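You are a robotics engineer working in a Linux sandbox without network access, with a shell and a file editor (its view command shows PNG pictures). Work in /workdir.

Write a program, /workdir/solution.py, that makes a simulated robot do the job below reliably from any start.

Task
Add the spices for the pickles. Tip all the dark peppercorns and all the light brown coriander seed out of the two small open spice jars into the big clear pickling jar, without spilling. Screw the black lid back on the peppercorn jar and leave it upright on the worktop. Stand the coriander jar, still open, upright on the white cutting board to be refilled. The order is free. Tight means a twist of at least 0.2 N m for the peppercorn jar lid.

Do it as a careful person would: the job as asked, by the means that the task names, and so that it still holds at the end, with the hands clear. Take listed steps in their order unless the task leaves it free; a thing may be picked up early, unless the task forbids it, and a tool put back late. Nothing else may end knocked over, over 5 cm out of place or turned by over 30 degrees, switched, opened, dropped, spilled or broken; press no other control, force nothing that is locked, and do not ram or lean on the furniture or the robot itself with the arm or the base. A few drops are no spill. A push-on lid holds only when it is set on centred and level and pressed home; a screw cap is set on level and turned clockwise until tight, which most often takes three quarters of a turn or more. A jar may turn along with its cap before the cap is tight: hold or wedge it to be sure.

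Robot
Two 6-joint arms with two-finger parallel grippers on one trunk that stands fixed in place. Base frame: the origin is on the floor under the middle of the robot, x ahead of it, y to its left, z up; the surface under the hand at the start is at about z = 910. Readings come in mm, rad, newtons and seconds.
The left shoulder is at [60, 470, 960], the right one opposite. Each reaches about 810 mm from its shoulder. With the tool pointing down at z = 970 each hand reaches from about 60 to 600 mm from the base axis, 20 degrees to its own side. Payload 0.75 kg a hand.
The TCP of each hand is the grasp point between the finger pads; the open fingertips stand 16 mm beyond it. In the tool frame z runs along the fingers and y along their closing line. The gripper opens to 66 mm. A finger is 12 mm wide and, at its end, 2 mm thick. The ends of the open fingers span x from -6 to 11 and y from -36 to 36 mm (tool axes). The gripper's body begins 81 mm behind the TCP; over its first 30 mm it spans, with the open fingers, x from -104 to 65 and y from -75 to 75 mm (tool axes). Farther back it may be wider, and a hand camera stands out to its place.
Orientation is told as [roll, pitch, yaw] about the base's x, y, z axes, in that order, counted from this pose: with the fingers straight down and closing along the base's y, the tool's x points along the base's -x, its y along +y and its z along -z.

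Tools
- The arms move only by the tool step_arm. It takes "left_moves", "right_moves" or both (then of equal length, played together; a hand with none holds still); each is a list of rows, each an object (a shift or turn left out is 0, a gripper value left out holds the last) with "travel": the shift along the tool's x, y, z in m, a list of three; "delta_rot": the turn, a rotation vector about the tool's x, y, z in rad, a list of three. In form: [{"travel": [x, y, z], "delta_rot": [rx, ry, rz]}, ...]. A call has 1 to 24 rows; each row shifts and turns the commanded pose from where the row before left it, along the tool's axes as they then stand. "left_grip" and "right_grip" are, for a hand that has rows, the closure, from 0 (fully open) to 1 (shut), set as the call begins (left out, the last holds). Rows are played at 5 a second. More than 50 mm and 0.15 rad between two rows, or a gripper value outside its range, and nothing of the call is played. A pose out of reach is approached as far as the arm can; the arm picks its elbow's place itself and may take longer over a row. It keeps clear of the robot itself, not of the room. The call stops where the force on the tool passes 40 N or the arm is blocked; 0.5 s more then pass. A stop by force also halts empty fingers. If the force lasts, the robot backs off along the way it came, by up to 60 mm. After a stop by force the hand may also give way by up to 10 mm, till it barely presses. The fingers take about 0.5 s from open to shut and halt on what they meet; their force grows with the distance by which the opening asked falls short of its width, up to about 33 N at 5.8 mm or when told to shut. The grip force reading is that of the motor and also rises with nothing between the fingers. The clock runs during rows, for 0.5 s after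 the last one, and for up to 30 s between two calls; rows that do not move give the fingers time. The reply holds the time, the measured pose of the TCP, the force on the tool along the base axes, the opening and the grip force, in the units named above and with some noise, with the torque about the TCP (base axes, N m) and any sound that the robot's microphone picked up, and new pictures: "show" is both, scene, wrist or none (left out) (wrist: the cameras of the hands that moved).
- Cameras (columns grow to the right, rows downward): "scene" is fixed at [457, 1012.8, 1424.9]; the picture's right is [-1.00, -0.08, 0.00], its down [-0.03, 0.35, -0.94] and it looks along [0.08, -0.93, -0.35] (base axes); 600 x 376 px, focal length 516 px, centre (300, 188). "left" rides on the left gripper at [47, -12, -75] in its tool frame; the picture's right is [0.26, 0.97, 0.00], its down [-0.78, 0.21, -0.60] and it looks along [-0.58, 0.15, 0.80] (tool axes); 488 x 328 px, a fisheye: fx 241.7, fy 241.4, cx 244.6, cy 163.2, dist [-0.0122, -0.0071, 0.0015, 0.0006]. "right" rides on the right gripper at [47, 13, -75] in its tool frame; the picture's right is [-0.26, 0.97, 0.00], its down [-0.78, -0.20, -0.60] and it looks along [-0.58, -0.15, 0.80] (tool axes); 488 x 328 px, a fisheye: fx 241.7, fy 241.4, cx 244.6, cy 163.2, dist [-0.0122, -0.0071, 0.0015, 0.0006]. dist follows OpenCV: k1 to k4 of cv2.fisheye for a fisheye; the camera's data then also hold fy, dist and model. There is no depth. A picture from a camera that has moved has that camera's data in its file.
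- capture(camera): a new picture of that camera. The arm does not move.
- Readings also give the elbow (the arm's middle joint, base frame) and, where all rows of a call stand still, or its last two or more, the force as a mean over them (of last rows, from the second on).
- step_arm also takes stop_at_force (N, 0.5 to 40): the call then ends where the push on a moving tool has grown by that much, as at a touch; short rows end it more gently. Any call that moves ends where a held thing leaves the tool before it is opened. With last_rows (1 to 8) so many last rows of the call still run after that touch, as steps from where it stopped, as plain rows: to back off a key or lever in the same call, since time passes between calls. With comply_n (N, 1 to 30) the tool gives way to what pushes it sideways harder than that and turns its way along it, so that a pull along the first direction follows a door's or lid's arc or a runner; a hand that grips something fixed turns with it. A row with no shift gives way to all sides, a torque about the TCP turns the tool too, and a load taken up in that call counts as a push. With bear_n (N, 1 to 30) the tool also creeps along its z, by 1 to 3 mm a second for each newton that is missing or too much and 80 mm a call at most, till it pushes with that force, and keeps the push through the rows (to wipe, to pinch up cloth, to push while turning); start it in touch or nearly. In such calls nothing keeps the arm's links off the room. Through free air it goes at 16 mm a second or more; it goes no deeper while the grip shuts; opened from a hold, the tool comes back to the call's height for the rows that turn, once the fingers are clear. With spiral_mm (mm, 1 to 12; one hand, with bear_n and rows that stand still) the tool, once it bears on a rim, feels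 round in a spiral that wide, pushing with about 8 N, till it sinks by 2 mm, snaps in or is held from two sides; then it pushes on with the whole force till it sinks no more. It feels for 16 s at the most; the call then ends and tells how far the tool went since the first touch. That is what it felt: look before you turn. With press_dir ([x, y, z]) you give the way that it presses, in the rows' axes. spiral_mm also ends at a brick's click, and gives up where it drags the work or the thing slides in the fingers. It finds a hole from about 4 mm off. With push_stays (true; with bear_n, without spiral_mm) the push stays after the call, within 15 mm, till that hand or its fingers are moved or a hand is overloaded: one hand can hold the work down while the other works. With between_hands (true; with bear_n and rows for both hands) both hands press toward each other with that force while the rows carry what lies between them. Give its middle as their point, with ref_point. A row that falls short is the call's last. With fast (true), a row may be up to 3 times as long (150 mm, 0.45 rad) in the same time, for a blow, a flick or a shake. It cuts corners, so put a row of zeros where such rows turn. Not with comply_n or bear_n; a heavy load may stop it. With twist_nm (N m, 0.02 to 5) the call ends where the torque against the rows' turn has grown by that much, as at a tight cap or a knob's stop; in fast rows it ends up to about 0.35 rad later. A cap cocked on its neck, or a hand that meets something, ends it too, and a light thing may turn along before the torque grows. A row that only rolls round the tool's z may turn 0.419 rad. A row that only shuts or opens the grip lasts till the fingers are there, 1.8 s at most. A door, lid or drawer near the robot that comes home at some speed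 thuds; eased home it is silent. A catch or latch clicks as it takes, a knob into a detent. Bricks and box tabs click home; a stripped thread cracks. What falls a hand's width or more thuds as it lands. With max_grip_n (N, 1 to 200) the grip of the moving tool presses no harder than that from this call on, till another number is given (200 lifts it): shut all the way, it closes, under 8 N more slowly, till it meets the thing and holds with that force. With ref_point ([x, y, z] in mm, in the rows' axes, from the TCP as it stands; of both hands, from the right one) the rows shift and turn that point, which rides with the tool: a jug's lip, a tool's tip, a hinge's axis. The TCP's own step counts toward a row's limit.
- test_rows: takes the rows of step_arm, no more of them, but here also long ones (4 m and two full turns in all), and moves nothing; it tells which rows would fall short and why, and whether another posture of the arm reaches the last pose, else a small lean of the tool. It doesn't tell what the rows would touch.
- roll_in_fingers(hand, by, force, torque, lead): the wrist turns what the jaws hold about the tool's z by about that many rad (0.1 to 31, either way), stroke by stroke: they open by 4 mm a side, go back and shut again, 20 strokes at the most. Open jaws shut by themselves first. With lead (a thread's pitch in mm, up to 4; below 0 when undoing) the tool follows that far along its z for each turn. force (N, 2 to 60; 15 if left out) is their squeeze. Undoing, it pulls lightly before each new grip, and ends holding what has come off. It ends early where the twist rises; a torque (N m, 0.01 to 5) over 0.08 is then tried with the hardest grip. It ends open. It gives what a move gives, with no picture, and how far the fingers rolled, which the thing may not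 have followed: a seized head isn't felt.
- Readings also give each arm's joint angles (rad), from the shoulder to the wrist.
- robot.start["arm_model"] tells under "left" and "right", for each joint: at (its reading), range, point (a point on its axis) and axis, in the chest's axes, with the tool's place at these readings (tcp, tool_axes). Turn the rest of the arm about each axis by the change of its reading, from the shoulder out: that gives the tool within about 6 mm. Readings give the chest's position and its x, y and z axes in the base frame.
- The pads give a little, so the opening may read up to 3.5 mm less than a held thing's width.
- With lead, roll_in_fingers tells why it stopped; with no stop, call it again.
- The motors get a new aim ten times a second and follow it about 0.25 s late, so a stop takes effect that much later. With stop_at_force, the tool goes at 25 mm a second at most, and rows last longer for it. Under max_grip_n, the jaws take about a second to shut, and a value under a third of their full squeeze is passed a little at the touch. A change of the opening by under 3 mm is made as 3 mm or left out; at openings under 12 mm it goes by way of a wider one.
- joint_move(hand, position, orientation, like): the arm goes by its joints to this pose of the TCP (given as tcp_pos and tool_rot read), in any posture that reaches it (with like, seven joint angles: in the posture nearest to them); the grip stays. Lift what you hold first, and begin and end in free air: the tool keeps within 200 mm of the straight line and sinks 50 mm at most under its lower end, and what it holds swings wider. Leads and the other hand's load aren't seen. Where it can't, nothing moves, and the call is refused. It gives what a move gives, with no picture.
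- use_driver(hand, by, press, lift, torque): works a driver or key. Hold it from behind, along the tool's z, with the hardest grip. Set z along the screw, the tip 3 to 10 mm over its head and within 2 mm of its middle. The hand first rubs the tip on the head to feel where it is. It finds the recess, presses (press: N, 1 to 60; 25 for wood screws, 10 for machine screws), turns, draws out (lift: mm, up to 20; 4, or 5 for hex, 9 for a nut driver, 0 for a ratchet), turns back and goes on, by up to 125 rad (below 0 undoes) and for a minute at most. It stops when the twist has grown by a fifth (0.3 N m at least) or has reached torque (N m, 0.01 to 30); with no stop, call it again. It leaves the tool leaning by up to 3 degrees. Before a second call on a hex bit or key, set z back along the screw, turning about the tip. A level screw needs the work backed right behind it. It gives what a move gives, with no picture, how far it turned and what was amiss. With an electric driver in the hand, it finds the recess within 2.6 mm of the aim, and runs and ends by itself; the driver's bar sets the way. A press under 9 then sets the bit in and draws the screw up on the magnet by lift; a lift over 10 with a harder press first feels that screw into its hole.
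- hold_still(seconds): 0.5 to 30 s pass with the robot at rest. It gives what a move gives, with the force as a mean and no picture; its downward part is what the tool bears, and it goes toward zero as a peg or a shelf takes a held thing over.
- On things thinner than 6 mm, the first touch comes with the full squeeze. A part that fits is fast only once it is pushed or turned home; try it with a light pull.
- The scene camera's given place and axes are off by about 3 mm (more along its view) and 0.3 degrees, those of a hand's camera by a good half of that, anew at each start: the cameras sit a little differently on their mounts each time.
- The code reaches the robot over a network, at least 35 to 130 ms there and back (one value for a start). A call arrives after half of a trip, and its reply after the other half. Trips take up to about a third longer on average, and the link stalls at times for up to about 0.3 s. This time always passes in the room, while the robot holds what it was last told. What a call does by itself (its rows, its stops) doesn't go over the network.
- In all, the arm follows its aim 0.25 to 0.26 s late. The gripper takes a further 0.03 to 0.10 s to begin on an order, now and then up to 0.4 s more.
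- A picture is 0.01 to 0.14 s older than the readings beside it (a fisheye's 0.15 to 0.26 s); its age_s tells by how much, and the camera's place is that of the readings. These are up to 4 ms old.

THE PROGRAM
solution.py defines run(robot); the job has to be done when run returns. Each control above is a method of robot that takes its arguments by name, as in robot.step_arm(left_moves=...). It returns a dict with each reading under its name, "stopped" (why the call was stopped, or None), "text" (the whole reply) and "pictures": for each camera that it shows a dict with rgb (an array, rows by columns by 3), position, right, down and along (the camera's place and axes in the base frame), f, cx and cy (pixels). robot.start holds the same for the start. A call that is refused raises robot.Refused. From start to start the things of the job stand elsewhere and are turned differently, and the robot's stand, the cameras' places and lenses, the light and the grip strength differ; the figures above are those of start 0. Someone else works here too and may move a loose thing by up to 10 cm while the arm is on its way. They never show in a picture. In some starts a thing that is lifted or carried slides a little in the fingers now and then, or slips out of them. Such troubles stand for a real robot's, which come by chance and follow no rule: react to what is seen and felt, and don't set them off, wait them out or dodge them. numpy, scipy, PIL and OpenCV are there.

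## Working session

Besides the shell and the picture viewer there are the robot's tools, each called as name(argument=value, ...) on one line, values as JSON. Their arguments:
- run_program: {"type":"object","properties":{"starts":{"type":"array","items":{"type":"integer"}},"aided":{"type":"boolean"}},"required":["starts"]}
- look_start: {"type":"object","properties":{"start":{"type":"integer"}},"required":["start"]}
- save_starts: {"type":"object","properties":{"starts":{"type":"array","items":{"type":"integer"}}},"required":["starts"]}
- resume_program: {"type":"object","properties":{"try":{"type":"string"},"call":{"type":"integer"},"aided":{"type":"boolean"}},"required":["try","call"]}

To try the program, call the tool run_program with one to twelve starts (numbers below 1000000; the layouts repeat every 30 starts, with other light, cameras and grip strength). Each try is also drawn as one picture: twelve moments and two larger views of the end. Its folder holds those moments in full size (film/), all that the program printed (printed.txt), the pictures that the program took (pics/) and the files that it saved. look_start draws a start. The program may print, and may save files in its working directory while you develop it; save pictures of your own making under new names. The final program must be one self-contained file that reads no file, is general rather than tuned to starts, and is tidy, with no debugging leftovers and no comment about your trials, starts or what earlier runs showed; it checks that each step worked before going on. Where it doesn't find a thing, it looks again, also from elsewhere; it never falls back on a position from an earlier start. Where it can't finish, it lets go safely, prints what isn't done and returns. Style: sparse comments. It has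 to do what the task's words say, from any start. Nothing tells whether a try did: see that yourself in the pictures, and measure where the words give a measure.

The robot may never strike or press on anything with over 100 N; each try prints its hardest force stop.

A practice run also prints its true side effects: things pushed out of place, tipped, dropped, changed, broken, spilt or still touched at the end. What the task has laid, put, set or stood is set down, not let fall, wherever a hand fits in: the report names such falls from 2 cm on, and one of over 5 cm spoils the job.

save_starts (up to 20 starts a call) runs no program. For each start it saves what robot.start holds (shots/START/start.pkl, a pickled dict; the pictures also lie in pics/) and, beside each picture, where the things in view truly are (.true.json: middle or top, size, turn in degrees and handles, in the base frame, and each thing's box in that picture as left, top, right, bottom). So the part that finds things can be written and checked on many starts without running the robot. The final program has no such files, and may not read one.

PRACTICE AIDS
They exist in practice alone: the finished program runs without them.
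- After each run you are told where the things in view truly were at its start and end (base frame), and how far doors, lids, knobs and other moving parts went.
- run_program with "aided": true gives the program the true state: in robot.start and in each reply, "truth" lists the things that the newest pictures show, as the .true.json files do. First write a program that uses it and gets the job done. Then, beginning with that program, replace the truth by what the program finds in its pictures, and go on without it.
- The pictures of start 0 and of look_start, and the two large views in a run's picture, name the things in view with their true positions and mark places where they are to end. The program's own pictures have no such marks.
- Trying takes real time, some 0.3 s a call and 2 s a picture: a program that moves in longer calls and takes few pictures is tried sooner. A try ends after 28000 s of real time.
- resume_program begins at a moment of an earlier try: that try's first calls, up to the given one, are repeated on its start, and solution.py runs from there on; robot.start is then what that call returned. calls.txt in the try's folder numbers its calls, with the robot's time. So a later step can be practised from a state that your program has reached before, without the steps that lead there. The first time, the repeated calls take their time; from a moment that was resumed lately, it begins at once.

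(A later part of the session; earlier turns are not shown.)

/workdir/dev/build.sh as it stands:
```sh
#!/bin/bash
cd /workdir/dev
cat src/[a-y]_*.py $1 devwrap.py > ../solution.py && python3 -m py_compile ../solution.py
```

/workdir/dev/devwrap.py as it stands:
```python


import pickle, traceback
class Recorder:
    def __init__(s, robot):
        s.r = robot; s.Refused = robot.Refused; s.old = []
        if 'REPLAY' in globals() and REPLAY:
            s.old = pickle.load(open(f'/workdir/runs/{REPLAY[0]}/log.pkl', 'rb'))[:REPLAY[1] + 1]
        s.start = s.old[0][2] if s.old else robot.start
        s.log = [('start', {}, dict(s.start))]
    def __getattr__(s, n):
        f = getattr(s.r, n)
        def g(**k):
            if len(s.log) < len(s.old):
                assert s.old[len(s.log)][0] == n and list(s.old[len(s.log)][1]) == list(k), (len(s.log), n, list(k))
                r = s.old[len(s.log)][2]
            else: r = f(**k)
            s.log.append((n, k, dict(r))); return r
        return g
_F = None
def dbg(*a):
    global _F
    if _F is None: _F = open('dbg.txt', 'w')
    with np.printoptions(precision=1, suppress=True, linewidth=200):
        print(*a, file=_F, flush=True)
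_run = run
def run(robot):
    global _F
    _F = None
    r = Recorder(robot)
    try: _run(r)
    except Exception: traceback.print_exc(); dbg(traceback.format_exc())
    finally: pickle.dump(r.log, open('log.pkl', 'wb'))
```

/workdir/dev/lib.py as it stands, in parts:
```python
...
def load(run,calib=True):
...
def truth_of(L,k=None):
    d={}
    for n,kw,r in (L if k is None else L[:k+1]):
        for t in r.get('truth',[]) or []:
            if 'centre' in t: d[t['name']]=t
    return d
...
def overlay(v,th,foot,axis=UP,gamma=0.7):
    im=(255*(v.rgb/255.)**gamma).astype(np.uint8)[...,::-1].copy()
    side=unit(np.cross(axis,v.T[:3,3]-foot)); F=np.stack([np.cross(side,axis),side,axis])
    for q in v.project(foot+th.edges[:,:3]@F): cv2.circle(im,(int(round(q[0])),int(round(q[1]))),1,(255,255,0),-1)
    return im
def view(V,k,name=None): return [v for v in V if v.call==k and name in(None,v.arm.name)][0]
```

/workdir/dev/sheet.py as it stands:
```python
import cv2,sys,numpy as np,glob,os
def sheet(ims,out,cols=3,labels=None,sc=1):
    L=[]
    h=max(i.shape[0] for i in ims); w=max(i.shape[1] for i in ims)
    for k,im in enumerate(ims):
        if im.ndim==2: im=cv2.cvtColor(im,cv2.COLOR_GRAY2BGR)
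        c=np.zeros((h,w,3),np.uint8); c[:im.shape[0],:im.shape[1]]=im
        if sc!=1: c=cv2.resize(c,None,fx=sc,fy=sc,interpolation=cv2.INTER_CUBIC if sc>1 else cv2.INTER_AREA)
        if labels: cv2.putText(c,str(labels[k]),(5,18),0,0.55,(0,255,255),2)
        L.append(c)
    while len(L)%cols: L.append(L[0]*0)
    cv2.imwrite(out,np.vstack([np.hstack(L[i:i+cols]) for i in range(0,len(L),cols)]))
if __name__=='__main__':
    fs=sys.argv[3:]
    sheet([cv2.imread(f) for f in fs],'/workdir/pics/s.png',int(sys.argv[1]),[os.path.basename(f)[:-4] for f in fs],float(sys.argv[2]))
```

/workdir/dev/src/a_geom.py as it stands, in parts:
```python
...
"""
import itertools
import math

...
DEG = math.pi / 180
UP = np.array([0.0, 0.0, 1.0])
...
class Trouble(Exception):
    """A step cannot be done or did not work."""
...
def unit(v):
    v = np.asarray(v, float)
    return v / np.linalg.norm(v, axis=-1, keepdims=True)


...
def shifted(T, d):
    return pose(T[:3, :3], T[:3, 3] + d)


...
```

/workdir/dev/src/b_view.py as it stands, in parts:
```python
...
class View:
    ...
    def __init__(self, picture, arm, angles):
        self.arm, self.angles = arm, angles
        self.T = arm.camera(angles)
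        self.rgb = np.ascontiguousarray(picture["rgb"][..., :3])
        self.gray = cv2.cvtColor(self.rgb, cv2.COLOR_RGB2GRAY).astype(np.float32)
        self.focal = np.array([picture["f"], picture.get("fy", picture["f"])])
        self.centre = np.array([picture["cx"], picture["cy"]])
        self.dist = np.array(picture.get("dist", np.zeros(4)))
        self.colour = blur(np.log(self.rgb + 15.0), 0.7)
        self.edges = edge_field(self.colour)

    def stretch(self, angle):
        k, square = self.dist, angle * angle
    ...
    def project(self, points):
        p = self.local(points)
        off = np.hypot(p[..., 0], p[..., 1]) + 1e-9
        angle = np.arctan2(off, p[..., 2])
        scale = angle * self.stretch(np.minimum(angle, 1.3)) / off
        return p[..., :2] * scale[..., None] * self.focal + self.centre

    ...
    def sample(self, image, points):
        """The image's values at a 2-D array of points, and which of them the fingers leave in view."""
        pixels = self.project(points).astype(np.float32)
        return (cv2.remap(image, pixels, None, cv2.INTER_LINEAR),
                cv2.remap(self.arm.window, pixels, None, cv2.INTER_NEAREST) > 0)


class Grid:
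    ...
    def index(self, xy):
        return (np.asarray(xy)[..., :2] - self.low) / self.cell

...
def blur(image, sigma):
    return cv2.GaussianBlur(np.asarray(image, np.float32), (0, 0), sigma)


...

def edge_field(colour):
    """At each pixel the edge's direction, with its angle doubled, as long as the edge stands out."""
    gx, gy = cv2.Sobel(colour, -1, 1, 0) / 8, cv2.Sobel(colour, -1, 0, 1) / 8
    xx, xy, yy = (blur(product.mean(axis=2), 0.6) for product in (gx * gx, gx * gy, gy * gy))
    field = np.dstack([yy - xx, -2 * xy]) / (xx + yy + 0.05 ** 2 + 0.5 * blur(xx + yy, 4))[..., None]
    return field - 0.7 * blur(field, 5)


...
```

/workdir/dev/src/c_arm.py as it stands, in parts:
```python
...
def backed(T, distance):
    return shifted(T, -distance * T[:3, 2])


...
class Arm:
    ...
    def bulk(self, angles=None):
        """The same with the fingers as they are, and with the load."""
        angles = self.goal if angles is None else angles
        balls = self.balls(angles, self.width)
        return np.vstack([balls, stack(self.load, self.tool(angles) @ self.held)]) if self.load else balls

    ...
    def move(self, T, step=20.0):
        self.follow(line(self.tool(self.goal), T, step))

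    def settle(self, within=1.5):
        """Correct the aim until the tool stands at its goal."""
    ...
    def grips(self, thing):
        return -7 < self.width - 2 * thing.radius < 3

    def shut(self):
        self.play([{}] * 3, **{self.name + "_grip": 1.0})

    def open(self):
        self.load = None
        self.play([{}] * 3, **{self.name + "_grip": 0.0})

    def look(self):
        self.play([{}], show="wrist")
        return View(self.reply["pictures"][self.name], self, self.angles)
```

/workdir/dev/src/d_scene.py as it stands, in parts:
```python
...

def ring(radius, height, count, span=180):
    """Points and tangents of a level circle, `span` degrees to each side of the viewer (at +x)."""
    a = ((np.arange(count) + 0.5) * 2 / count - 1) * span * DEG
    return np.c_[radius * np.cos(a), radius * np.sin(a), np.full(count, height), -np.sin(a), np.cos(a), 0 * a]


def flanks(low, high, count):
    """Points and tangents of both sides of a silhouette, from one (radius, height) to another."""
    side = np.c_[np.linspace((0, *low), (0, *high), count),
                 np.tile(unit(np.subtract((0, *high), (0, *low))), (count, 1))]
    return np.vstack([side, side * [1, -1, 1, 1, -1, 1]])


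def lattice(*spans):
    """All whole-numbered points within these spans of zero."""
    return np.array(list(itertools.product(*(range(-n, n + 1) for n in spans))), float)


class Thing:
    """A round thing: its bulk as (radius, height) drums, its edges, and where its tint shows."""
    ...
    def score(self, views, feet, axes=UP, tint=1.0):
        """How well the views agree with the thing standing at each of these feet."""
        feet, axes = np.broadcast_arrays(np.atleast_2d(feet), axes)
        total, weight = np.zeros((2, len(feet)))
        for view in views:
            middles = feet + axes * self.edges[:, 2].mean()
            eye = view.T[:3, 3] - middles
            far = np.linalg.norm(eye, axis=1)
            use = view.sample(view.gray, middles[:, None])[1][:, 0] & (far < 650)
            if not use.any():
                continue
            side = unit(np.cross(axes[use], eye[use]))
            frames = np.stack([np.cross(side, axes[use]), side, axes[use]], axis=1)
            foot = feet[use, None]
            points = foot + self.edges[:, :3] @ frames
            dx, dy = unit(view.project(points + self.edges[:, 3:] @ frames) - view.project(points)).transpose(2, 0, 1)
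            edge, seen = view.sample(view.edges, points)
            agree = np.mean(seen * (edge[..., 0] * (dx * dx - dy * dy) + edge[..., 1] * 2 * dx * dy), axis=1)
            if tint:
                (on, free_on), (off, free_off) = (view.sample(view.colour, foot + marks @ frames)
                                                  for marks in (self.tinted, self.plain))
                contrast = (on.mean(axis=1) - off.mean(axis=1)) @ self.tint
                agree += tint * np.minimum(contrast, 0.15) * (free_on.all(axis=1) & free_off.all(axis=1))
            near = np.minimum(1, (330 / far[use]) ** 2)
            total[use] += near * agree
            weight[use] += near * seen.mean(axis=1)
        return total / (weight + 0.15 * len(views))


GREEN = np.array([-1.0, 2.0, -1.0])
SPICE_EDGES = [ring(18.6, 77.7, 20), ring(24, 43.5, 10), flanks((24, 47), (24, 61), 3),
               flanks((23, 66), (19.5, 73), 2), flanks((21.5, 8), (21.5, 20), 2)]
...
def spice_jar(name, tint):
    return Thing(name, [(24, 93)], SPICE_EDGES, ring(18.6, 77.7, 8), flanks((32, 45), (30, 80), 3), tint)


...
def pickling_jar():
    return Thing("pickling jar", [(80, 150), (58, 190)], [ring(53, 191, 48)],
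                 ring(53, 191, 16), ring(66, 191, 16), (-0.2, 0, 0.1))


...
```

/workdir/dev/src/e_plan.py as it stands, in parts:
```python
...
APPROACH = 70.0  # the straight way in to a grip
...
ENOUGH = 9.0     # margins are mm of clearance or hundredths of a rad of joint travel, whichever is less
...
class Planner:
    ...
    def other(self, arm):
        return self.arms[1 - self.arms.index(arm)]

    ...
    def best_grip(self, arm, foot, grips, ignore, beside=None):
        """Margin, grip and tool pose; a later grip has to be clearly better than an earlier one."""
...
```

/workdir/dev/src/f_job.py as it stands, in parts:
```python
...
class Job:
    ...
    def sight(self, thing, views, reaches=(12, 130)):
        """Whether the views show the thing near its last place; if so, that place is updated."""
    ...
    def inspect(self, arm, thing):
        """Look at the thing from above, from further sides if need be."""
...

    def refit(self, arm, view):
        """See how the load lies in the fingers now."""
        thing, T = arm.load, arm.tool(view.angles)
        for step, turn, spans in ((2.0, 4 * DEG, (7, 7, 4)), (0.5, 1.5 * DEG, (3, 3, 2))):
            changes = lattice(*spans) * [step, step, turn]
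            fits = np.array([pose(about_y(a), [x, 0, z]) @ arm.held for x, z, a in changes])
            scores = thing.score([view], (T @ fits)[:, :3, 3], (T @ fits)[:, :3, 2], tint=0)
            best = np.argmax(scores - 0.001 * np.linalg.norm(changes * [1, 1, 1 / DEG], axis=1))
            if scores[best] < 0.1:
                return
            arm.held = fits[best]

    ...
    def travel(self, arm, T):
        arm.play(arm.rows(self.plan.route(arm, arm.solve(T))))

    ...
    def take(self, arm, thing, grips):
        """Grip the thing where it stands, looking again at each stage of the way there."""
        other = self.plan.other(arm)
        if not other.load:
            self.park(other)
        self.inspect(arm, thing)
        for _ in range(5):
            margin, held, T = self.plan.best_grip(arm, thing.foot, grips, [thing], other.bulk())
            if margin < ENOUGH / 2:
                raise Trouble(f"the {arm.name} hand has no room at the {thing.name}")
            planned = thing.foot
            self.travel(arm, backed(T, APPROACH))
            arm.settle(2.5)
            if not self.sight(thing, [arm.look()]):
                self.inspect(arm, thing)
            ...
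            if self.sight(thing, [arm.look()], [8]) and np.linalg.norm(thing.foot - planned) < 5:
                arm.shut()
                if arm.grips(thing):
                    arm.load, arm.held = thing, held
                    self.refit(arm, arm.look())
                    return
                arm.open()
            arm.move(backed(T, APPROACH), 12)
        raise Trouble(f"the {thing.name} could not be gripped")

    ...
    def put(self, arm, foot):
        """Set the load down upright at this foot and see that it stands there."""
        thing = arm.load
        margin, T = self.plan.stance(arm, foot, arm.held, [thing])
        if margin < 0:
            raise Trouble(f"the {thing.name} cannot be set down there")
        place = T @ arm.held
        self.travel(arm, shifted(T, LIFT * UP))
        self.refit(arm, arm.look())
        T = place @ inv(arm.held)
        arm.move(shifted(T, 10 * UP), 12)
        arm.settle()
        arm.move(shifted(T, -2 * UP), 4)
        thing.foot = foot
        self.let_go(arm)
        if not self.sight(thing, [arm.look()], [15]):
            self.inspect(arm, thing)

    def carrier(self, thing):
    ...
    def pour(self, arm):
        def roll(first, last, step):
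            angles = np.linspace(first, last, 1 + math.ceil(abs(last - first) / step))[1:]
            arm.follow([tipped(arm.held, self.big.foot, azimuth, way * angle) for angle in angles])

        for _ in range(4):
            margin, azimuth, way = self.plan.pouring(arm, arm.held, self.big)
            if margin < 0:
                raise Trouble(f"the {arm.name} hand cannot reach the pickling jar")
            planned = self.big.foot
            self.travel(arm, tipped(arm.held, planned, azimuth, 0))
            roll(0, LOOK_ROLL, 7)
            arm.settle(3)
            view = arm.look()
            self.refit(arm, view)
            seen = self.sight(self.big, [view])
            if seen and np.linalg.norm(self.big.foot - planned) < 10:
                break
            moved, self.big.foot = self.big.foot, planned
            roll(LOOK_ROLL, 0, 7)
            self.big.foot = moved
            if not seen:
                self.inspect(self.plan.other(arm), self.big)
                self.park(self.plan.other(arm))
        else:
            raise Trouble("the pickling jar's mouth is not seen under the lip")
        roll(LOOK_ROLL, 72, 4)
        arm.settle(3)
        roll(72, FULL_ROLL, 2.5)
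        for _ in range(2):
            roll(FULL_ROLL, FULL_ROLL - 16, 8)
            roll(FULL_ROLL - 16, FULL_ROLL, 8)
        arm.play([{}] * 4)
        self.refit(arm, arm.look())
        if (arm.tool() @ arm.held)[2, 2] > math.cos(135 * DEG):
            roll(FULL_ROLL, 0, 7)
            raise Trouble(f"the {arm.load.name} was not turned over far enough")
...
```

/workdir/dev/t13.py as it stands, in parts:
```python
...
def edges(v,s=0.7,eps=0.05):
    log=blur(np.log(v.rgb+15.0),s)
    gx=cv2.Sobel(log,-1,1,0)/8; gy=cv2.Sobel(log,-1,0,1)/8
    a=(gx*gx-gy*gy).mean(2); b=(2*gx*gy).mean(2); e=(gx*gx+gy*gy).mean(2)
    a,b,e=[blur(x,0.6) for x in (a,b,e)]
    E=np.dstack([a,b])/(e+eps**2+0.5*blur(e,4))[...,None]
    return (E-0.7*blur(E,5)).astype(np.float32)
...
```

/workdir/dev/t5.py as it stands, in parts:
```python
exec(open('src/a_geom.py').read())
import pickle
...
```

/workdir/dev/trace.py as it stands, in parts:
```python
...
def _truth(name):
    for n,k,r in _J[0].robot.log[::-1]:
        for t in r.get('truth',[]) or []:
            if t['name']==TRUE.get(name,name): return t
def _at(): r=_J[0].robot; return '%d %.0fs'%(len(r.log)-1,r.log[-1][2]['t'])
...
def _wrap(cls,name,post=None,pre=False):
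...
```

View /workdir/pics/s.png

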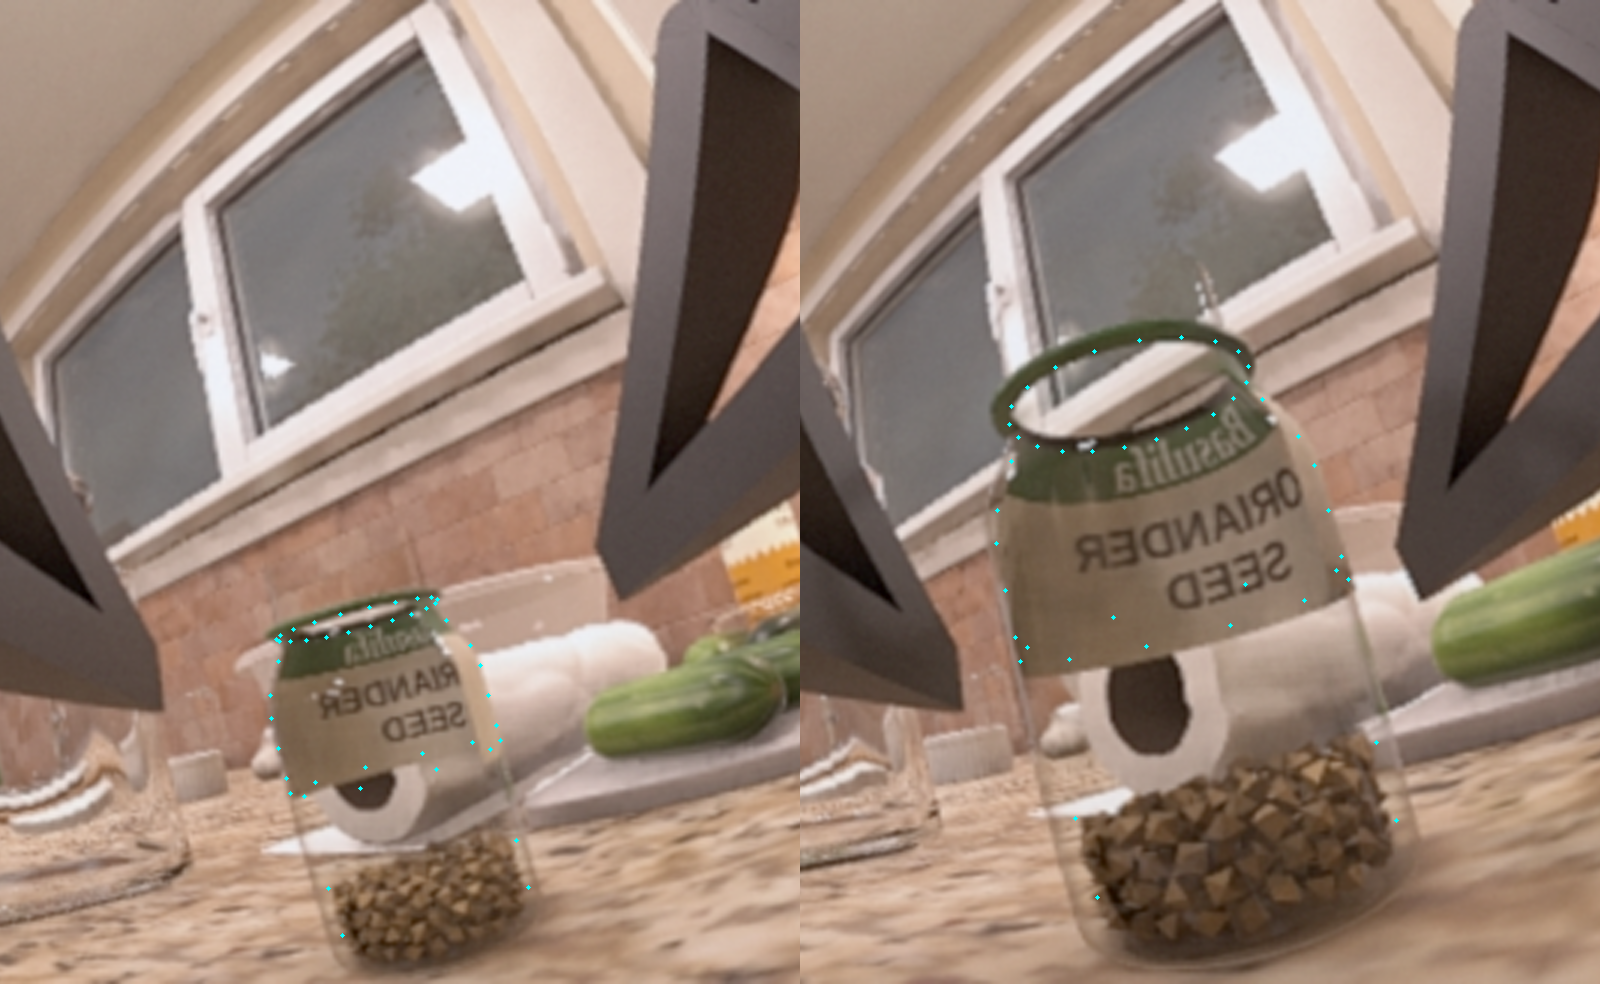

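```bash
cd /workdir/dev; python3 - <<'E'
import re
p='src/d_scene.py'; s=open(p).read()
s=s.replace('''def ring(radius, height, count, span=180):
    """Points and tangents of a level circle, `span` degrees to each side of the viewer (at +x)."""
    a = ((np.arange(count) + 0.5) * 2 / count - 1) * span * DEG
    return np.c_[radius * np.cos(a), radius * np.sin(a), np.full(count, height), -np.sin(a), np.cos(a), 0 * a]


def flanks(low, high, count):
    """Points and tangents of both sides of a silhouette, from one (radius, height) to another."""
    side = np.c_[np.linspace((0, *low), (0, *high), count),
                 np.tile(unit(np.subtract((0, *high), (0, *low))), (count, 1))]
    return np.vstack([side, side * [1, -1, 1, 1, -1, 1]])
''','''def ring(radius, height, count, span=180, thickness=0.0):
    """A level circle, `span` degrees to each side of the viewer (at +x): points, tangents, sideways offsets."""
    a = ((np.arange(count) + 0.5) * 2 / count - 1) * span * DEG
    return np.c_[radius * np.cos(a), radius * np.sin(a), np.full(count, height), -np.sin(a), np.cos(a), 0 * a,
                 thickness / 2 * (-1) ** np.arange(count)]


def flanks(low, high, count):
    """The same for both sides of a silhouette, from one (radius, height) to another."""
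    side = np.c_[np.linspace((0, *low), (0, *high), count),
                 np.tile(unit(np.subtract((0, *high), (0, *low))), (count, 1)), np.zeros(count)]
    return np.vstack([side, side * [1, -1, 1, 1, -1, 1, 1]])
''')
s=s.replace('''            points = foot + self.edges[:, :3] @ frames
            dx, dy = unit(view.project(points + self.edges[:, 3:] @ frames) - view.project(points)).transpose(2, 0, 1)
''','''            tangents = self.edges[:, 3:6] @ frames
            points = foot + self.edges[:, :3] @ frames + self.edges[:, 6:] * unit(np.cross(tangents, eye[use, None]))
            dx, dy = unit(view.project(points + tangents) - view.project(points)).transpose(2, 0, 1)
''')
open(p,'w').write(s)
E
cat > t26.py <<'E'
exec(open('lib.py').read())
# fit ring geometry in close views
D=[]
for run,ks,f in (('017_start3',(42,45,48,52,55,58,64,71),[465.6,-210.5,910]),('017_start8',None,[374,-96.8,910])):
    L,arms,V=load(run)
    print(run,[(v.call,int(np.linalg.norm(v.T[:3,3]-f))) for v in V[18:]])
    D+=[(v,np.array(f)) for v in V[18:]][:7]
def mk(r,h,t): return Thing('c',[(24,93)],[ring(r,h,32,thickness=t), ring(24, 43.5, 10), flanks((24, 47), (24, 61), 3),flanks((23, 66), (19.5, 73), 2), flanks((21.5, 8), (21.5, 20), 2)],ring(18.6, 77.7, 8), flanks((32, 45), (30, 80), 3),GREEN)
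for r,h,t in ((18.6,77.7,0),(18.6,77.7,1.5),(18.6,77.7,2),(18.6,77.7,2.5),(18.6,78.3,2),(18.6,79,2),(19,78.3,2),(18.2,78.3,2),(19,79,2)):
    th=mk(r,h,t); o=[]
    for v,f in D:
        g=f+lattice(30,30,0)*0.5; s=th.score([v],g,tint=0); k=s.argmax(); e=unit((f-v.T[:3,3])*[1,1,0])
        o.append('%.2f/%+3.0f'%(s[k],(g[k]-f)@e))
    print(r,h,t,*o)
E
python3 t26.py
```

```text
017_start3 [(42, 312), (45, 161), (48, 172), (52, 105), (55, 174), (58, 106), (61, 175), (64, 105), (67, 176), (71, 102)]
017_start8 [(42, 312), (47, 164), (50, 95), (54, 165), (58, 92), (62, 163), (68, 92), (71, 163), (75, 95), (79, 164), (83, 93)]
18.6 77.7 0 0.20/ -0 0.21/-10 0.22/-13 0.16/ -4 0.24/-13 0.16/ -6 0.22/-12 0.22/ +2 0.26/ -1 0.20/ -1 0.24/ +1 0.19/ -1 0.24/ -2 0.17/ -2
18.6 77.7 1.5 0.19/ -1 0.18/ -6 0.19/-18 0.15/ -2 0.18/-20 0.14/ -2 0.17/-19 0.22/ -0 0.21/ +1 0.12/ -2 0.19/+10 0.13/ +0 0.18/ +3 0.13/ -3
18.6 77.7 2 0.19/ +0 0.18/ -6 0.20/-20 0.19/ -2 0.18/-20 0.18/ -2 0.17/-21 0.22/ -0 0.20/ +2 0.17/ +2 0.19/ +9 0.17/ +2 0.18/ +4 0.16/ +1
18.6 77.7 2.5 0.19/ +1 0.17/ -5 0.20/-20 0.21/ -2 0.18/-20 0.21/ -2 0.18/-21 0.21/ +1 0.19/ +3 0.20/ +2 0.19/+10 0.20/ +1 0.17/ +4 0.19/ +1
18.6 78.3 2 0.19/ -1 0.18/ -0 0.19/ -1 0.21/ -1 0.19/ -2 0.20/ -1 0.18/ -2 0.22/ -0 0.18/+10 0.16/ +3 0.22/+12 0.17/ +3 0.19/+10 0.16/ +2
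18.6 79 2 0.18/ -1 0.18/ +4 0.21/ +3 0.21/ +0 0.20/ +2 0.21/ +0 0.19/ +3 0.22/ -2 0.20/+13 0.15/ +4 0.22/+14 0.17/ +4 0.20/+13 0.15/ +3
19 78.3 2 0.18/ -0 0.18/ -1 0.19/ +0 0.19/ -0 0.19/ -1 0.18/ -0 0.18/ -1 0.22/ -0 0.18/ +5 0.15/ +3 0.20/+12 0.16/ +3 0.18/+11 0.15/ +2
18.2 78.3 2 0.19/ -1 0.17/ -1 0.19/ -1 0.22/ -1 0.19/ -2 0.21/ -1 0.18/ -2 0.22/ -0 0.19/+10 0.16/ +2 0.22/+12 0.17/ +2 0.20/+10 0.16/ +2
19 79 2 0.17/ -1 0.19/ +4 0.21/ +4 0.20/ +1 0.20/ +2 0.20/ +1 0.19/ +4 0.22/ -1 0.20/+13 0.14/ +4 0.21/+16 0.17/ +4 0.19/+13 0.15/ +4
```

```bash
cd /workdir/dev; python3 - <<'E'
p='src/b_view.py'; s=open(p).read()
s=s.replace('''        self.edges = edge_field(self.colour)

''','''        self.edges = functools.cache(lambda scale: edge_field(self.colour, scale))

''')
s=s.replace('''def edge_field(colour):
    """At each pixel the edge's direction, with its angle doubled, as long as the edge stands out."""
    gx, gy = cv2.Sobel(colour, -1, 1, 0) / 8, cv2.Sobel(colour, -1, 0, 1) / 8
    xx, xy, yy = (blur(product.mean(axis=2), 0.6) for product in (gx * gx, gx * gy, gy * gy))
    field = np.dstack([yy - xx, -2 * xy]) / (xx + yy + 0.05 ** 2 + 0.5 * blur(xx + yy, 4))[..., None]
    return field - 0.7 * blur(field, 5)
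''','''def edge_field(colour, scale):
    """At each pixel the edge's direction, with its angle doubled, as long as the edge stands out."""
    if scale > 1:
        colour = blur(colour, math.sqrt(scale ** 2 - 1))
    gx, gy = cv2.Sobel(colour, -1, 1, 0) * scale / 8, cv2.Sobel(colour, -1, 0, 1) * scale / 8
    xx, xy, yy = (blur(product.mean(axis=2), 0.6 * scale) for product in (gx * gx, gx * gy, gy * gy))
    field = np.dstack([yy - xx, -2 * xy]) / (xx + yy + 0.05 ** 2 + 0.5 * blur(xx + yy, 4 * scale))[..., None]
    return field - 0.7 * blur(field, 5 * scale)
''')
open(p,'w').write(s)
p='src/a_geom.py'; s=open(p).read()
s=s.replace("import itertools\n","import functools\nimport itertools\n")
open(p,'w').write(s)
p='src/d_scene.py'; s=open(p).read()
s=s.replace("edge, seen = view.sample(view.edges, points)","edge, seen = view.sample(view.edges(max(1, round(2 * SC / np.median(far)) / 2)), points)")
s=s.replace("GREEN = np","SC = 250\nGREEN = np")
open(p,'w').write(s)
E
python3 --version
cat > t26.py <<'E'
exec(open('lib.py').read())
D=[]
for run,ks,f in (('017_start3',(42,45,48,52,55,58,64,71),[465.6,-210.5,910]),('017_start8',None,[374,-96.8,910])):
    L,arms,V=load(run)
    D+=[(v,np.array(f)) for v in V[18:]][:6]
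def mk(r,h,t): return Thing('c',[(24,93)],[ring(r,h,24,thickness=t), ring(24, 43.5, 10), flanks((24, 47), (24, 61), 3),flanks((23, 66), (19.5, 73), 2), flanks((21.5, 8), (21.5, 20), 2)],ring(18.6, 77.7, 8), flanks((32, 45), (30, 80), 3),GREEN)
for SC,r,h,t in ((100,18.6,78,2.2),(150,18.6,78,2.2),(200,18.6,78,2.2),(250,18.6,78,2.2),(200,18.6,78,0),(250,18.6,78,0),(320,18.6,78,0)):
    th=mk(r,h,t); o=[]
    for v,f in D:
        e=unit((f-v.T[:3,3])*[1,1,0]); B=np.array([e*2,np.cross(UP,e)*.5,UP*.5])
        g=lattice(8,10,5); s=th.score([v],f+g@B,tint=0); k=s.argmax()
        bad=f+lattice(30,30,0)*2; bad=bad[np.abs((bad-f)@B[1]*2)>10]
        o.append('%.2f(%.2f)%+3.0f%+2.0f'%(s[k],th.score([v],bad,tint=0).max(),g[k,0]*2,g[k,2]*.5))
    print(SC,t,*[x.replace('0.','.') for x in o])
E
python3 t26.py
```

```text
Python 3.13.15
100 2.2 .21(.11) +2-2 .19(.12)-14-2 .20(.13) +4+1 .19(.14) +2+2 .20(.12) +4+2 .19(.12) +0+1 .21(.14) +2-2 .20(.10) -6-2 .17(.13) +0-1 .22(.11) -4-2 .16(.13) +0-1 .22(.11) -6-2
150 2.2 .21(.11) +2-2 .19(.12)-14-2 .20(.13) +4+1 .24(.16) -2-1 .20(.12) +4+2 .23(.15) -4-2 .21(.14) +2-2 .20(.10) -6-2 .19(.15) -2-2 .22(.11) -4-2 .19(.15) -2-2 .22(.11) -6-2
200 2.2 .21(.11) +2-2 .23(.16) +6+2 .20(.13) +4+1 .28(.16) -2-1 .20(.12) +4+2 .26(.15) -4-2 .21(.14) +2-2 .22(.10) +0+0 .22(.16) -2-2 .24(.11)+12+1 .21(.14) -2-2 .23(.14) -6-2
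250 2.2 .21(.11) +2-2 .23(.16) +6+2 .23(.15) +6+2 .29(.16) -2-1 .25(.14) +6+2 .27(.15) -2-1 .21(.14) +2-2 .22(.13) +0+0 .22(.15) -2-2 .24(.12)+12+1 .21(.13) -2-2 .23(.14) -6-2
200 0 .19(.12) +2-2 .28(.17) +4+2 .25(.15) +2+2 .25(.16) +0-2 .26(.16) +2+2 .24(.14) -8-2 .21(.14) +2+0 .29(.12) +0+0 .25(.16) -4-2 .28(.11) -8-2 .21(.14) -4-2 .29(.15) -8-2
250 0 .19(.12) +2-2 .28(.17) +4+2 .27(.17) +6+2 .26(.16) -4-1 .28(.16) +6+2 .26(.15) -8-2 .21(.14) +2+0 .29(.14) +0+0 .25(.15) -4-2 .28(.14) -8-2 .21(.14) -4-2 .29(.15) -8-2
320 0 .19(.12) +2-2 .29(.16) +4+2 .26(.18) +6+2 .28(.16) -4-1 .27(.17) +6+2 .27(.17) -6-2 .21(.14) +2+0 .28(.15) +0+0 .23(.13) -4-2 .28(.14)+10+1 .20(.14) -6-2 .29(.16) -6-1
```

```bash
cd /workdir/dev; python3 - <<'E'
p='src/d_scene.py'; s=open(p).read()
s=s.replace("ring(18.6, 77.7, 20), ring(24","ring(18.6, 77.7, 24, thickness=2.0), ring(24")
s=s.replace("round(2 * SC / np.median(far)) / 2","round(500 / np.median(far)) / 2").replace("SC = 250\n","")
s=s.replace("""                contrast = (on.mean(axis=1) - off.mean(axis=1)) @ self.tint
                agree += tint * np.minimum(contrast, 0.15) * (free_on.all(axis=1) & free_off.all(axis=1))
""","""                contrast = (on.mean(axis=1) - off.mean(axis=1)) @ self.tint
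                agree += tint * np.minimum(contrast, 0.15) * (free_on.all(axis=1) & free_off.all(axis=1))
""")
open(p,'w').write(s)
p='src/f_job.py'; s=open(p).read()
s=s.replace('''    def refit(self, arm, view):''','''    def glance(self, arm, thing):
        """How far off its place a close view shows the thing; None if it is not about there."""
        view = arm.look()
        ahead = unit((thing.foot - view.T[:3, 3]) * [1, 1, 0])
        shifts = lattice(5, 10, 3) @ [2 * ahead, np.cross(UP, ahead), 0.8 * UP]
        scores = thing.score([view], thing.foot + shifts)
        best = np.argmax(scores - 0.004 * np.linalg.norm(shifts, axis=1))
        self.last = scores[best], shifts[best]
        return shifts[best] * [1, 1, 0] if scores[best] > 0.15 and np.linalg.norm(shifts[best]) < 9 else None

    def refit(self, arm, view):''')
old=s[s.index("        self.inspect(arm, thing)\n        for _ in range(5):"):s.index("        raise Trouble(f\"the {thing.name} could not be gripped\")")]
s=s.replace(old,'''        for _ in range(4):
            self.inspect(arm, thing)
            margin, held, T = self.plan.best_grip(arm, thing.foot, grips, [thing], other.bulk())
            if margin < ENOUGH / 2:
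                raise Trouble(f"the {arm.name} hand has no room at the {thing.name}")
            self.travel(arm, backed(T, APPROACH))
            arm.settle(2.5)
            shift = self.glance(arm, thing)
            if shift is None:
                continue
            arm.move(backed(shifted(T, shift), APPROACH - 15))
            arm.move(shifted(T, shift), 10)
            arm.settle()
            shift = self.glance(arm, thing)
            if shift is not None:
                arm.move(shifted(T, shift))
                arm.shut()
                if arm.grips(thing):
                    arm.load, arm.held, thing.foot = thing, held, thing.foot + shift
                    self.refit(arm, arm.look())
                    return
                arm.open()
            arm.move(backed(T, APPROACH), 12)
''')
s=s.replace('''        if not self.sight(thing, [arm.look()], [15]):
            self.inspect(arm, thing)
''','''        if self.glance(arm, thing) is None:
            self.inspect(arm, thing)
''')
open(p,'w').write(s)
s=open('trace.py').read()
s+='''def _glance(s,a,k,r,b):
    t=_truth(a[1].name); dbg(_at(),'   glance',a[1].name,'%.2f'%s.last[0],s.last[1],'err',(a[1].foot+s.last[1])[:2]-t['centre'][:2],'' if r is not None else 'REFUSED')
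_wrap(Job,'glance',_glance)
'''
open('trace.py','w').write(s)
s=open('devwrap.py').read()
s=s.replace("except Exception: traceback.print_exc(); dbg(traceback.format_exc())","except Exception as e: print('EXC',repr(e)); dbg(' < '.join(f'{f.name}:{f.lineno}' for f in traceback.extract_tb(e.__traceback__)[::-1] if f.name!='g'),repr(e))")
open('devwrap.py','w').write(s)
E
./build.sh trace.py
```

```text
(no output)
```

run_program(starts=[3,8], aided=true)

```text
start 3: the program ran to its end; ended at 137 s after 55 calls; force stops 0; side effects: coriander jar is still touched; picture: runs/018_start3/film.png
truly, at the start (base frame, mm): peppercorn jar middle [410.0, 227.0, 956.0], turned 93.0 degrees; pickling jar middle [472.0, 14.0, 1005.0], turned 79.0 degrees; coriander jar middle [465.0, -210.0, 956.0], turned 103.0 degrees; cutting board top [699.0, -360.0, 920.0], turned -90.0 degrees; pickling cucumber middle [610.0, -337.0, 934.0], turned -132.0 degrees; pickling cucumber middle [586.0, -239.0, 935.0], turned -112.0 degrees; top drawer middle [509.0, 428.0, 784.0], slid to 0.0 (shut 0.0, open 475.0); peppercorn jar lid middle [380.0, 120.0, 917.0], turned -90.0 degrees; pickling cucumber middle [617.0, -255.0, 934.0], turned -113.0 degrees; jar lid middle [650.0, 340.0, 916.0], turned -90.0 degrees
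truly, at the end (base frame, mm): peppercorn jar middle [410.0, 227.0, 956.0], turned 93.0 degrees; pickling jar middle [472.0, 14.0, 1005.0], turned 79.0 degrees; coriander jar middle [464.0, -208.0, 961.0], turned 105.0 degrees; cutting board top [699.0, -360.0, 920.0], turned -90.0 degrees; pickling cucumber middle [586.0, -239.0, 935.0], turned -112.0 degrees; pickling cucumber middle [617.0, -255.0, 934.0], turned -113.0 degrees; coriander jar lid middle [355.0, -80.0, 917.0], turned -90.0 degrees; pickling cucumber middle [610.0, -337.0, 934.0], turned -132.0 degrees; paper towel middle [663.0, -106.0, 910.0], its own corners [[561.0, -38.0, 910.0], [547.0, -147.0, 910.0], [765.0, -173.0, 910.0], [779.0, -64.0, 910.0]], 100% lying open; paper towel roll middle [691.0, -131.0, 945.0], turned 177.0 degrees; pickling cucumber middle [723.0, -275.0, 936.0], turned 166.0 degrees; pickling cucumber middle [709.0, -313.0, 936.0], turned 173.0 degrees; pickling cucumber middle [739.0, -224.0, 935.0], turned -178.0 degrees; pickling cucumber middle [711.0, -361.0, 935.0], turned -174.0 degrees; cutting board middle [699.0, -379.0, 915.0], turned -89.0 degrees; peppercorn jar lid middle [380.0, 120.0, 917.0], turned -90.0 degrees
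truly, parts that move: top drawer slides from 0 (shut) to 475 (open) mm: 0 at the start, 0 to 0 on the way, 0 at the end; kitchen scale tare button slides from 0 (shut) to 2 (open) mm: -0 at the start, -0 to -0 on the way, -0 at the end
EXC Trouble('stopped in row 1 (right hand): the held thing left the tool; the commanded pose is now the measured one')

start 8: the program ran to its end; ended at 150 s after 60 calls; force stops 0; side effects: coriander jar is still touched; picture: runs/018_start8/film.png
truly, at the start (base frame, mm): peppercorn jar middle [435.0, 218.0, 956.0], turned -70.0 degrees; pickling jar middle [420.0, 54.0, 1005.0], turned -177.0 degrees; coriander jar middle [377.0, -95.0, 956.0], turned 158.0 degrees; peppercorn jar lid middle [330.0, 220.0, 917.0], turned -90.0 degrees; jar lid middle [600.0, 440.0, 916.0], turned -90.0 degrees; kitchen scale tare button middle [574.0, 665.0, 929.0], slid to -0.0 (shut 0.0, open 2.0); pickling cucumber middle [560.0, -237.0, 934.0], turned -132.0 degrees
truly, at the end (base frame, mm): peppercorn jar middle [435.0, 218.0, 956.0], turned -70.0 degrees; pickling jar middle [420.0, 54.0, 1005.0], turned -177.0 degrees; coriander jar middle [393.0, 40.0, 1169.0], turned 161.0 degrees; cutting board top [649.0, -260.0, 920.0], turned -90.0 degrees; coriander jar lid middle [305.0, 20.0, 917.0], turned -90.0 degrees; peppercorn jar lid middle [330.0, 220.0, 917.0], turned -90.0 degrees; pickling cucumber middle [536.0, -139.0, 935.0], turned -112.0 degrees; paper towel roll middle [641.0, -31.0, 945.0], turned 177.0 degrees; paper towel middle [613.0, -6.0, 910.0], its own corners [[511.0, 62.0, 910.0], [497.0, -47.0, 910.0], [715.0, -73.0, 910.0], [729.0, 36.0, 910.0]], 100% lying open; pickling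 cucumber middle [567.0, -155.0, 934.0], turned -113.0 degrees; jar lid middle [600.0, 440.0, 916.0], turned -90.0 degrees; pickling cucumber middle [560.0, -237.0, 934.0], turned -132.0 degrees; kitchen scale tare button middle [574.0, 665.0, 929.0], slid to -0.0 (shut 0.0, open 2.0); pickling cucumber middle [689.0, -124.0, 935.0], turned -178.0 degrees; pickling cucumber middle [673.0, -175.0, 936.0], turned 166.0 degrees; pickling cucumber middle [659.0, -213.0, 936.0], turned 173.0 degrees
truly, parts that move: kitchen scale tare button slides from 0 (shut) to 2 (open) mm: -0 at the start, -0 to -0 on the way, -0 at the end; wall cupboard light button slides from 0 (shut) to 2 (open) mm: -0 at the start, -0 to -0 on the way, -0 at the end; top drawer slides from 0 (shut) to 475 (open) mm: 0 at the start, 0 to 0 on the way, 0 at the end
EXC Trouble('the pickling jar is not seen standing where it was')
```

```bash
cd /workdir/runs; tail -n +7 018_start3/dbg.txt; echo; tail -n +7 018_start8/dbg.txt; python3 - <<'E'
import pickle
L=pickle.load(open('018_start3/log.pkl','rb'))
for n,k,r in L[-5:]: print(n,{a:(len(b) if a.endswith('moves') else b) for a,b in k.items()},r['right_tcp_pos'],r['right_gripper_width'],r['right_finger_force'],r['stopped'],[ (t['centre'],t['tilt']) for t in r.get('truth',[]) or [] if t['name']=='coriander jar'])
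print(L[-1][2]['text'][:900])
E
```

```text
40 87s > empty coriander jar
40 87s > take right coriander jar 
40 87s > park left
40 87s > inspect right coriander jar
42 119s    search coriander jar 1 12 0.34 [ 465.8 -209.   910. ] err [0.8 1. ] 
45 126s    glance coriander jar 0.33 [ 2.3 -1.7  0. ] err [ 3.1 -0.7] 
50 131s    glance coriander jar 0.30 [ 0.2 -2.   1.6] err [ 1. -1.] 
53 134s    refit coriander jar 0.34 foot [3.7 0.  0.3] -5.5 err [-5.1 -2.2 -4. ] tilt 6/0 w 44.8
54 136s > pour right
55 137s    FEEL right {} stopped in row 1 (right hand): the held thing left the tool; the commanded pose is now the measured one None F [0.0, -0.5, 0.4] Mz 0.04 0.12 tcp [ 464.1 -207.2 1005.5] roll 133
play:497 < travel:981 < pour:1090 < empty:1078 < do:1240 < run:1249 < run:1315 Trouble('stopped in row 1 (right hand): the held thing left the tool; the commanded pose is now the measured one')

40 89s > empty coriander jar
40 89s > take right coriander jar 
40 89s > park left
40 89s > inspect right coriander jar
42 122s    search coriander jar 1 12 0.33 [376.4 -96.7 910. ] err [-0.6 -1.7] 
46 130s    glance coriander jar 0.35 [-2.2  0.1  0. ] err [-2.8 -1.6] 
52 136s    glance coriander jar 0.22 [-6.  -1.1 -2.4] err [-6.6 -2.8] 
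55 139s    refit coriander jar 0.20 foot [-0.9  0.   7.4] -4.0 err [-1.3 -2.5 -0.6] tilt 4/1 w 46.1
56 140s > pour right
59 148s    refit coriander jar 0.27 foot [-0.5  0.   0.5] 0.0 err [-1.3 -1.4  0.8] tilt 60/61 w 46.1
59 148s    search pickling jar 1 12 0.18 [419.3  42.3 910. ] err [ -0.7 -11.7] 
59 148s    search pickling jar 1 130 0.17 [416.5  19.3 910. ] err [ -3.5 -34.7] 
60 150s > inspect left pickling jar
inspect:954 < pour:1102 < empty:1078 < do:1240 < run:1249 < run:1315 Trouble('the pickling jar is not seen standing where it was')
step_arm {'right_moves': 1} [465.4, -208.2, 963.1] 65.9 0.0 None [([465.0, -210.0, 956.0], 0)]
step_arm {'right_moves': 3, 'right_grip': 1.0} [464.7, -207.5, 963.3] 44.8 32.8 None [([465.0, -210.0, 957.0], 0)]
step_arm {'right_moves': 1, 'show': 'wrist'} [464.6, -207.6, 963.3] 44.8 32.9 None [([465.0, -210.0, 957.0], 0)]
step_arm {'right_moves': 4} [463.5, -208.3, 1001.2] 45.9 0.0 None [([463.0, -213.0, 958.0], 6)]
step_arm {'right_moves': 18} [463.5, -204.0, 1006.9] 31.9 32.8 stopped in row 1 (right hand): the held thing left the tool; the commanded pose is now the measured one [([464.0, -208.0, 961.0], 3)]
t: 137.2
left_tcp_pos: [295.2, 470.3, 1159.5]
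left_tool_rot: [0.002, 0.002, 0.003]
left_wrist_force: [0.7, -0.6, 0.3]
left_ft_torque: [0.0, -0.01, 0.04]
left_gripper_width: 65.9
left_finger_force: 0.1
left_joint angles: [0.002, -0.354, 0.0, 1.593, -0.002, 1.904, 0.003]
left_elbow: [12.0, 470.0, 1262.1]
right_tcp_pos: [463.5, -204.0, 1006.9]
right_tool_rot: [0.209, -1.215, 0.01]
right_wrist_force: [0.0, -0.5, 0.4]
right_ft_torque: [0.03, 0.09, 0.12]
right_gripper_width: 31.9
right_finger_force: 32.8
right_joint angles: [0.789, 0.051, 0.0, 2.169, -1.97, 0.571, 2.323]
right_elbow: [113.0, -417.1, 1257.0]
right joints allow a turn about the tool's z of: [0.698, -5.411]
chest position: [-0.0, 0.0, 960.1]
chest axes: [[1.0, 0.0, 0.0], [0.0, 1.0, 0.0], [0.0, 0.0, 1.0]]
stopped in row 1 (right hand): the held thing left the tool; the commanded pose is now the measured one
```

```bash
cd /workdir/dev; cat > t27.py <<'E'
exec(open('lib.py').read())
L,arms,V=load('018_start8')
big=pickling_jar(); th=spice_jar('c',GREEN)
v=view(V,59); t=truth_of(L,59)
ims=[overlay(v,big,np.array([420,53,910.]))]
for k in (46,52,55): ims.append(overlay(view(V,k),th,np.array([376.4,-96.7,910])))
print(v.T[:3,3])
sheet(ims,'/workdir/pics/s.png',2,None,1.7)
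E
python3 t27.py
```

```text
[ 412.25  -56.5  1162.16]
```

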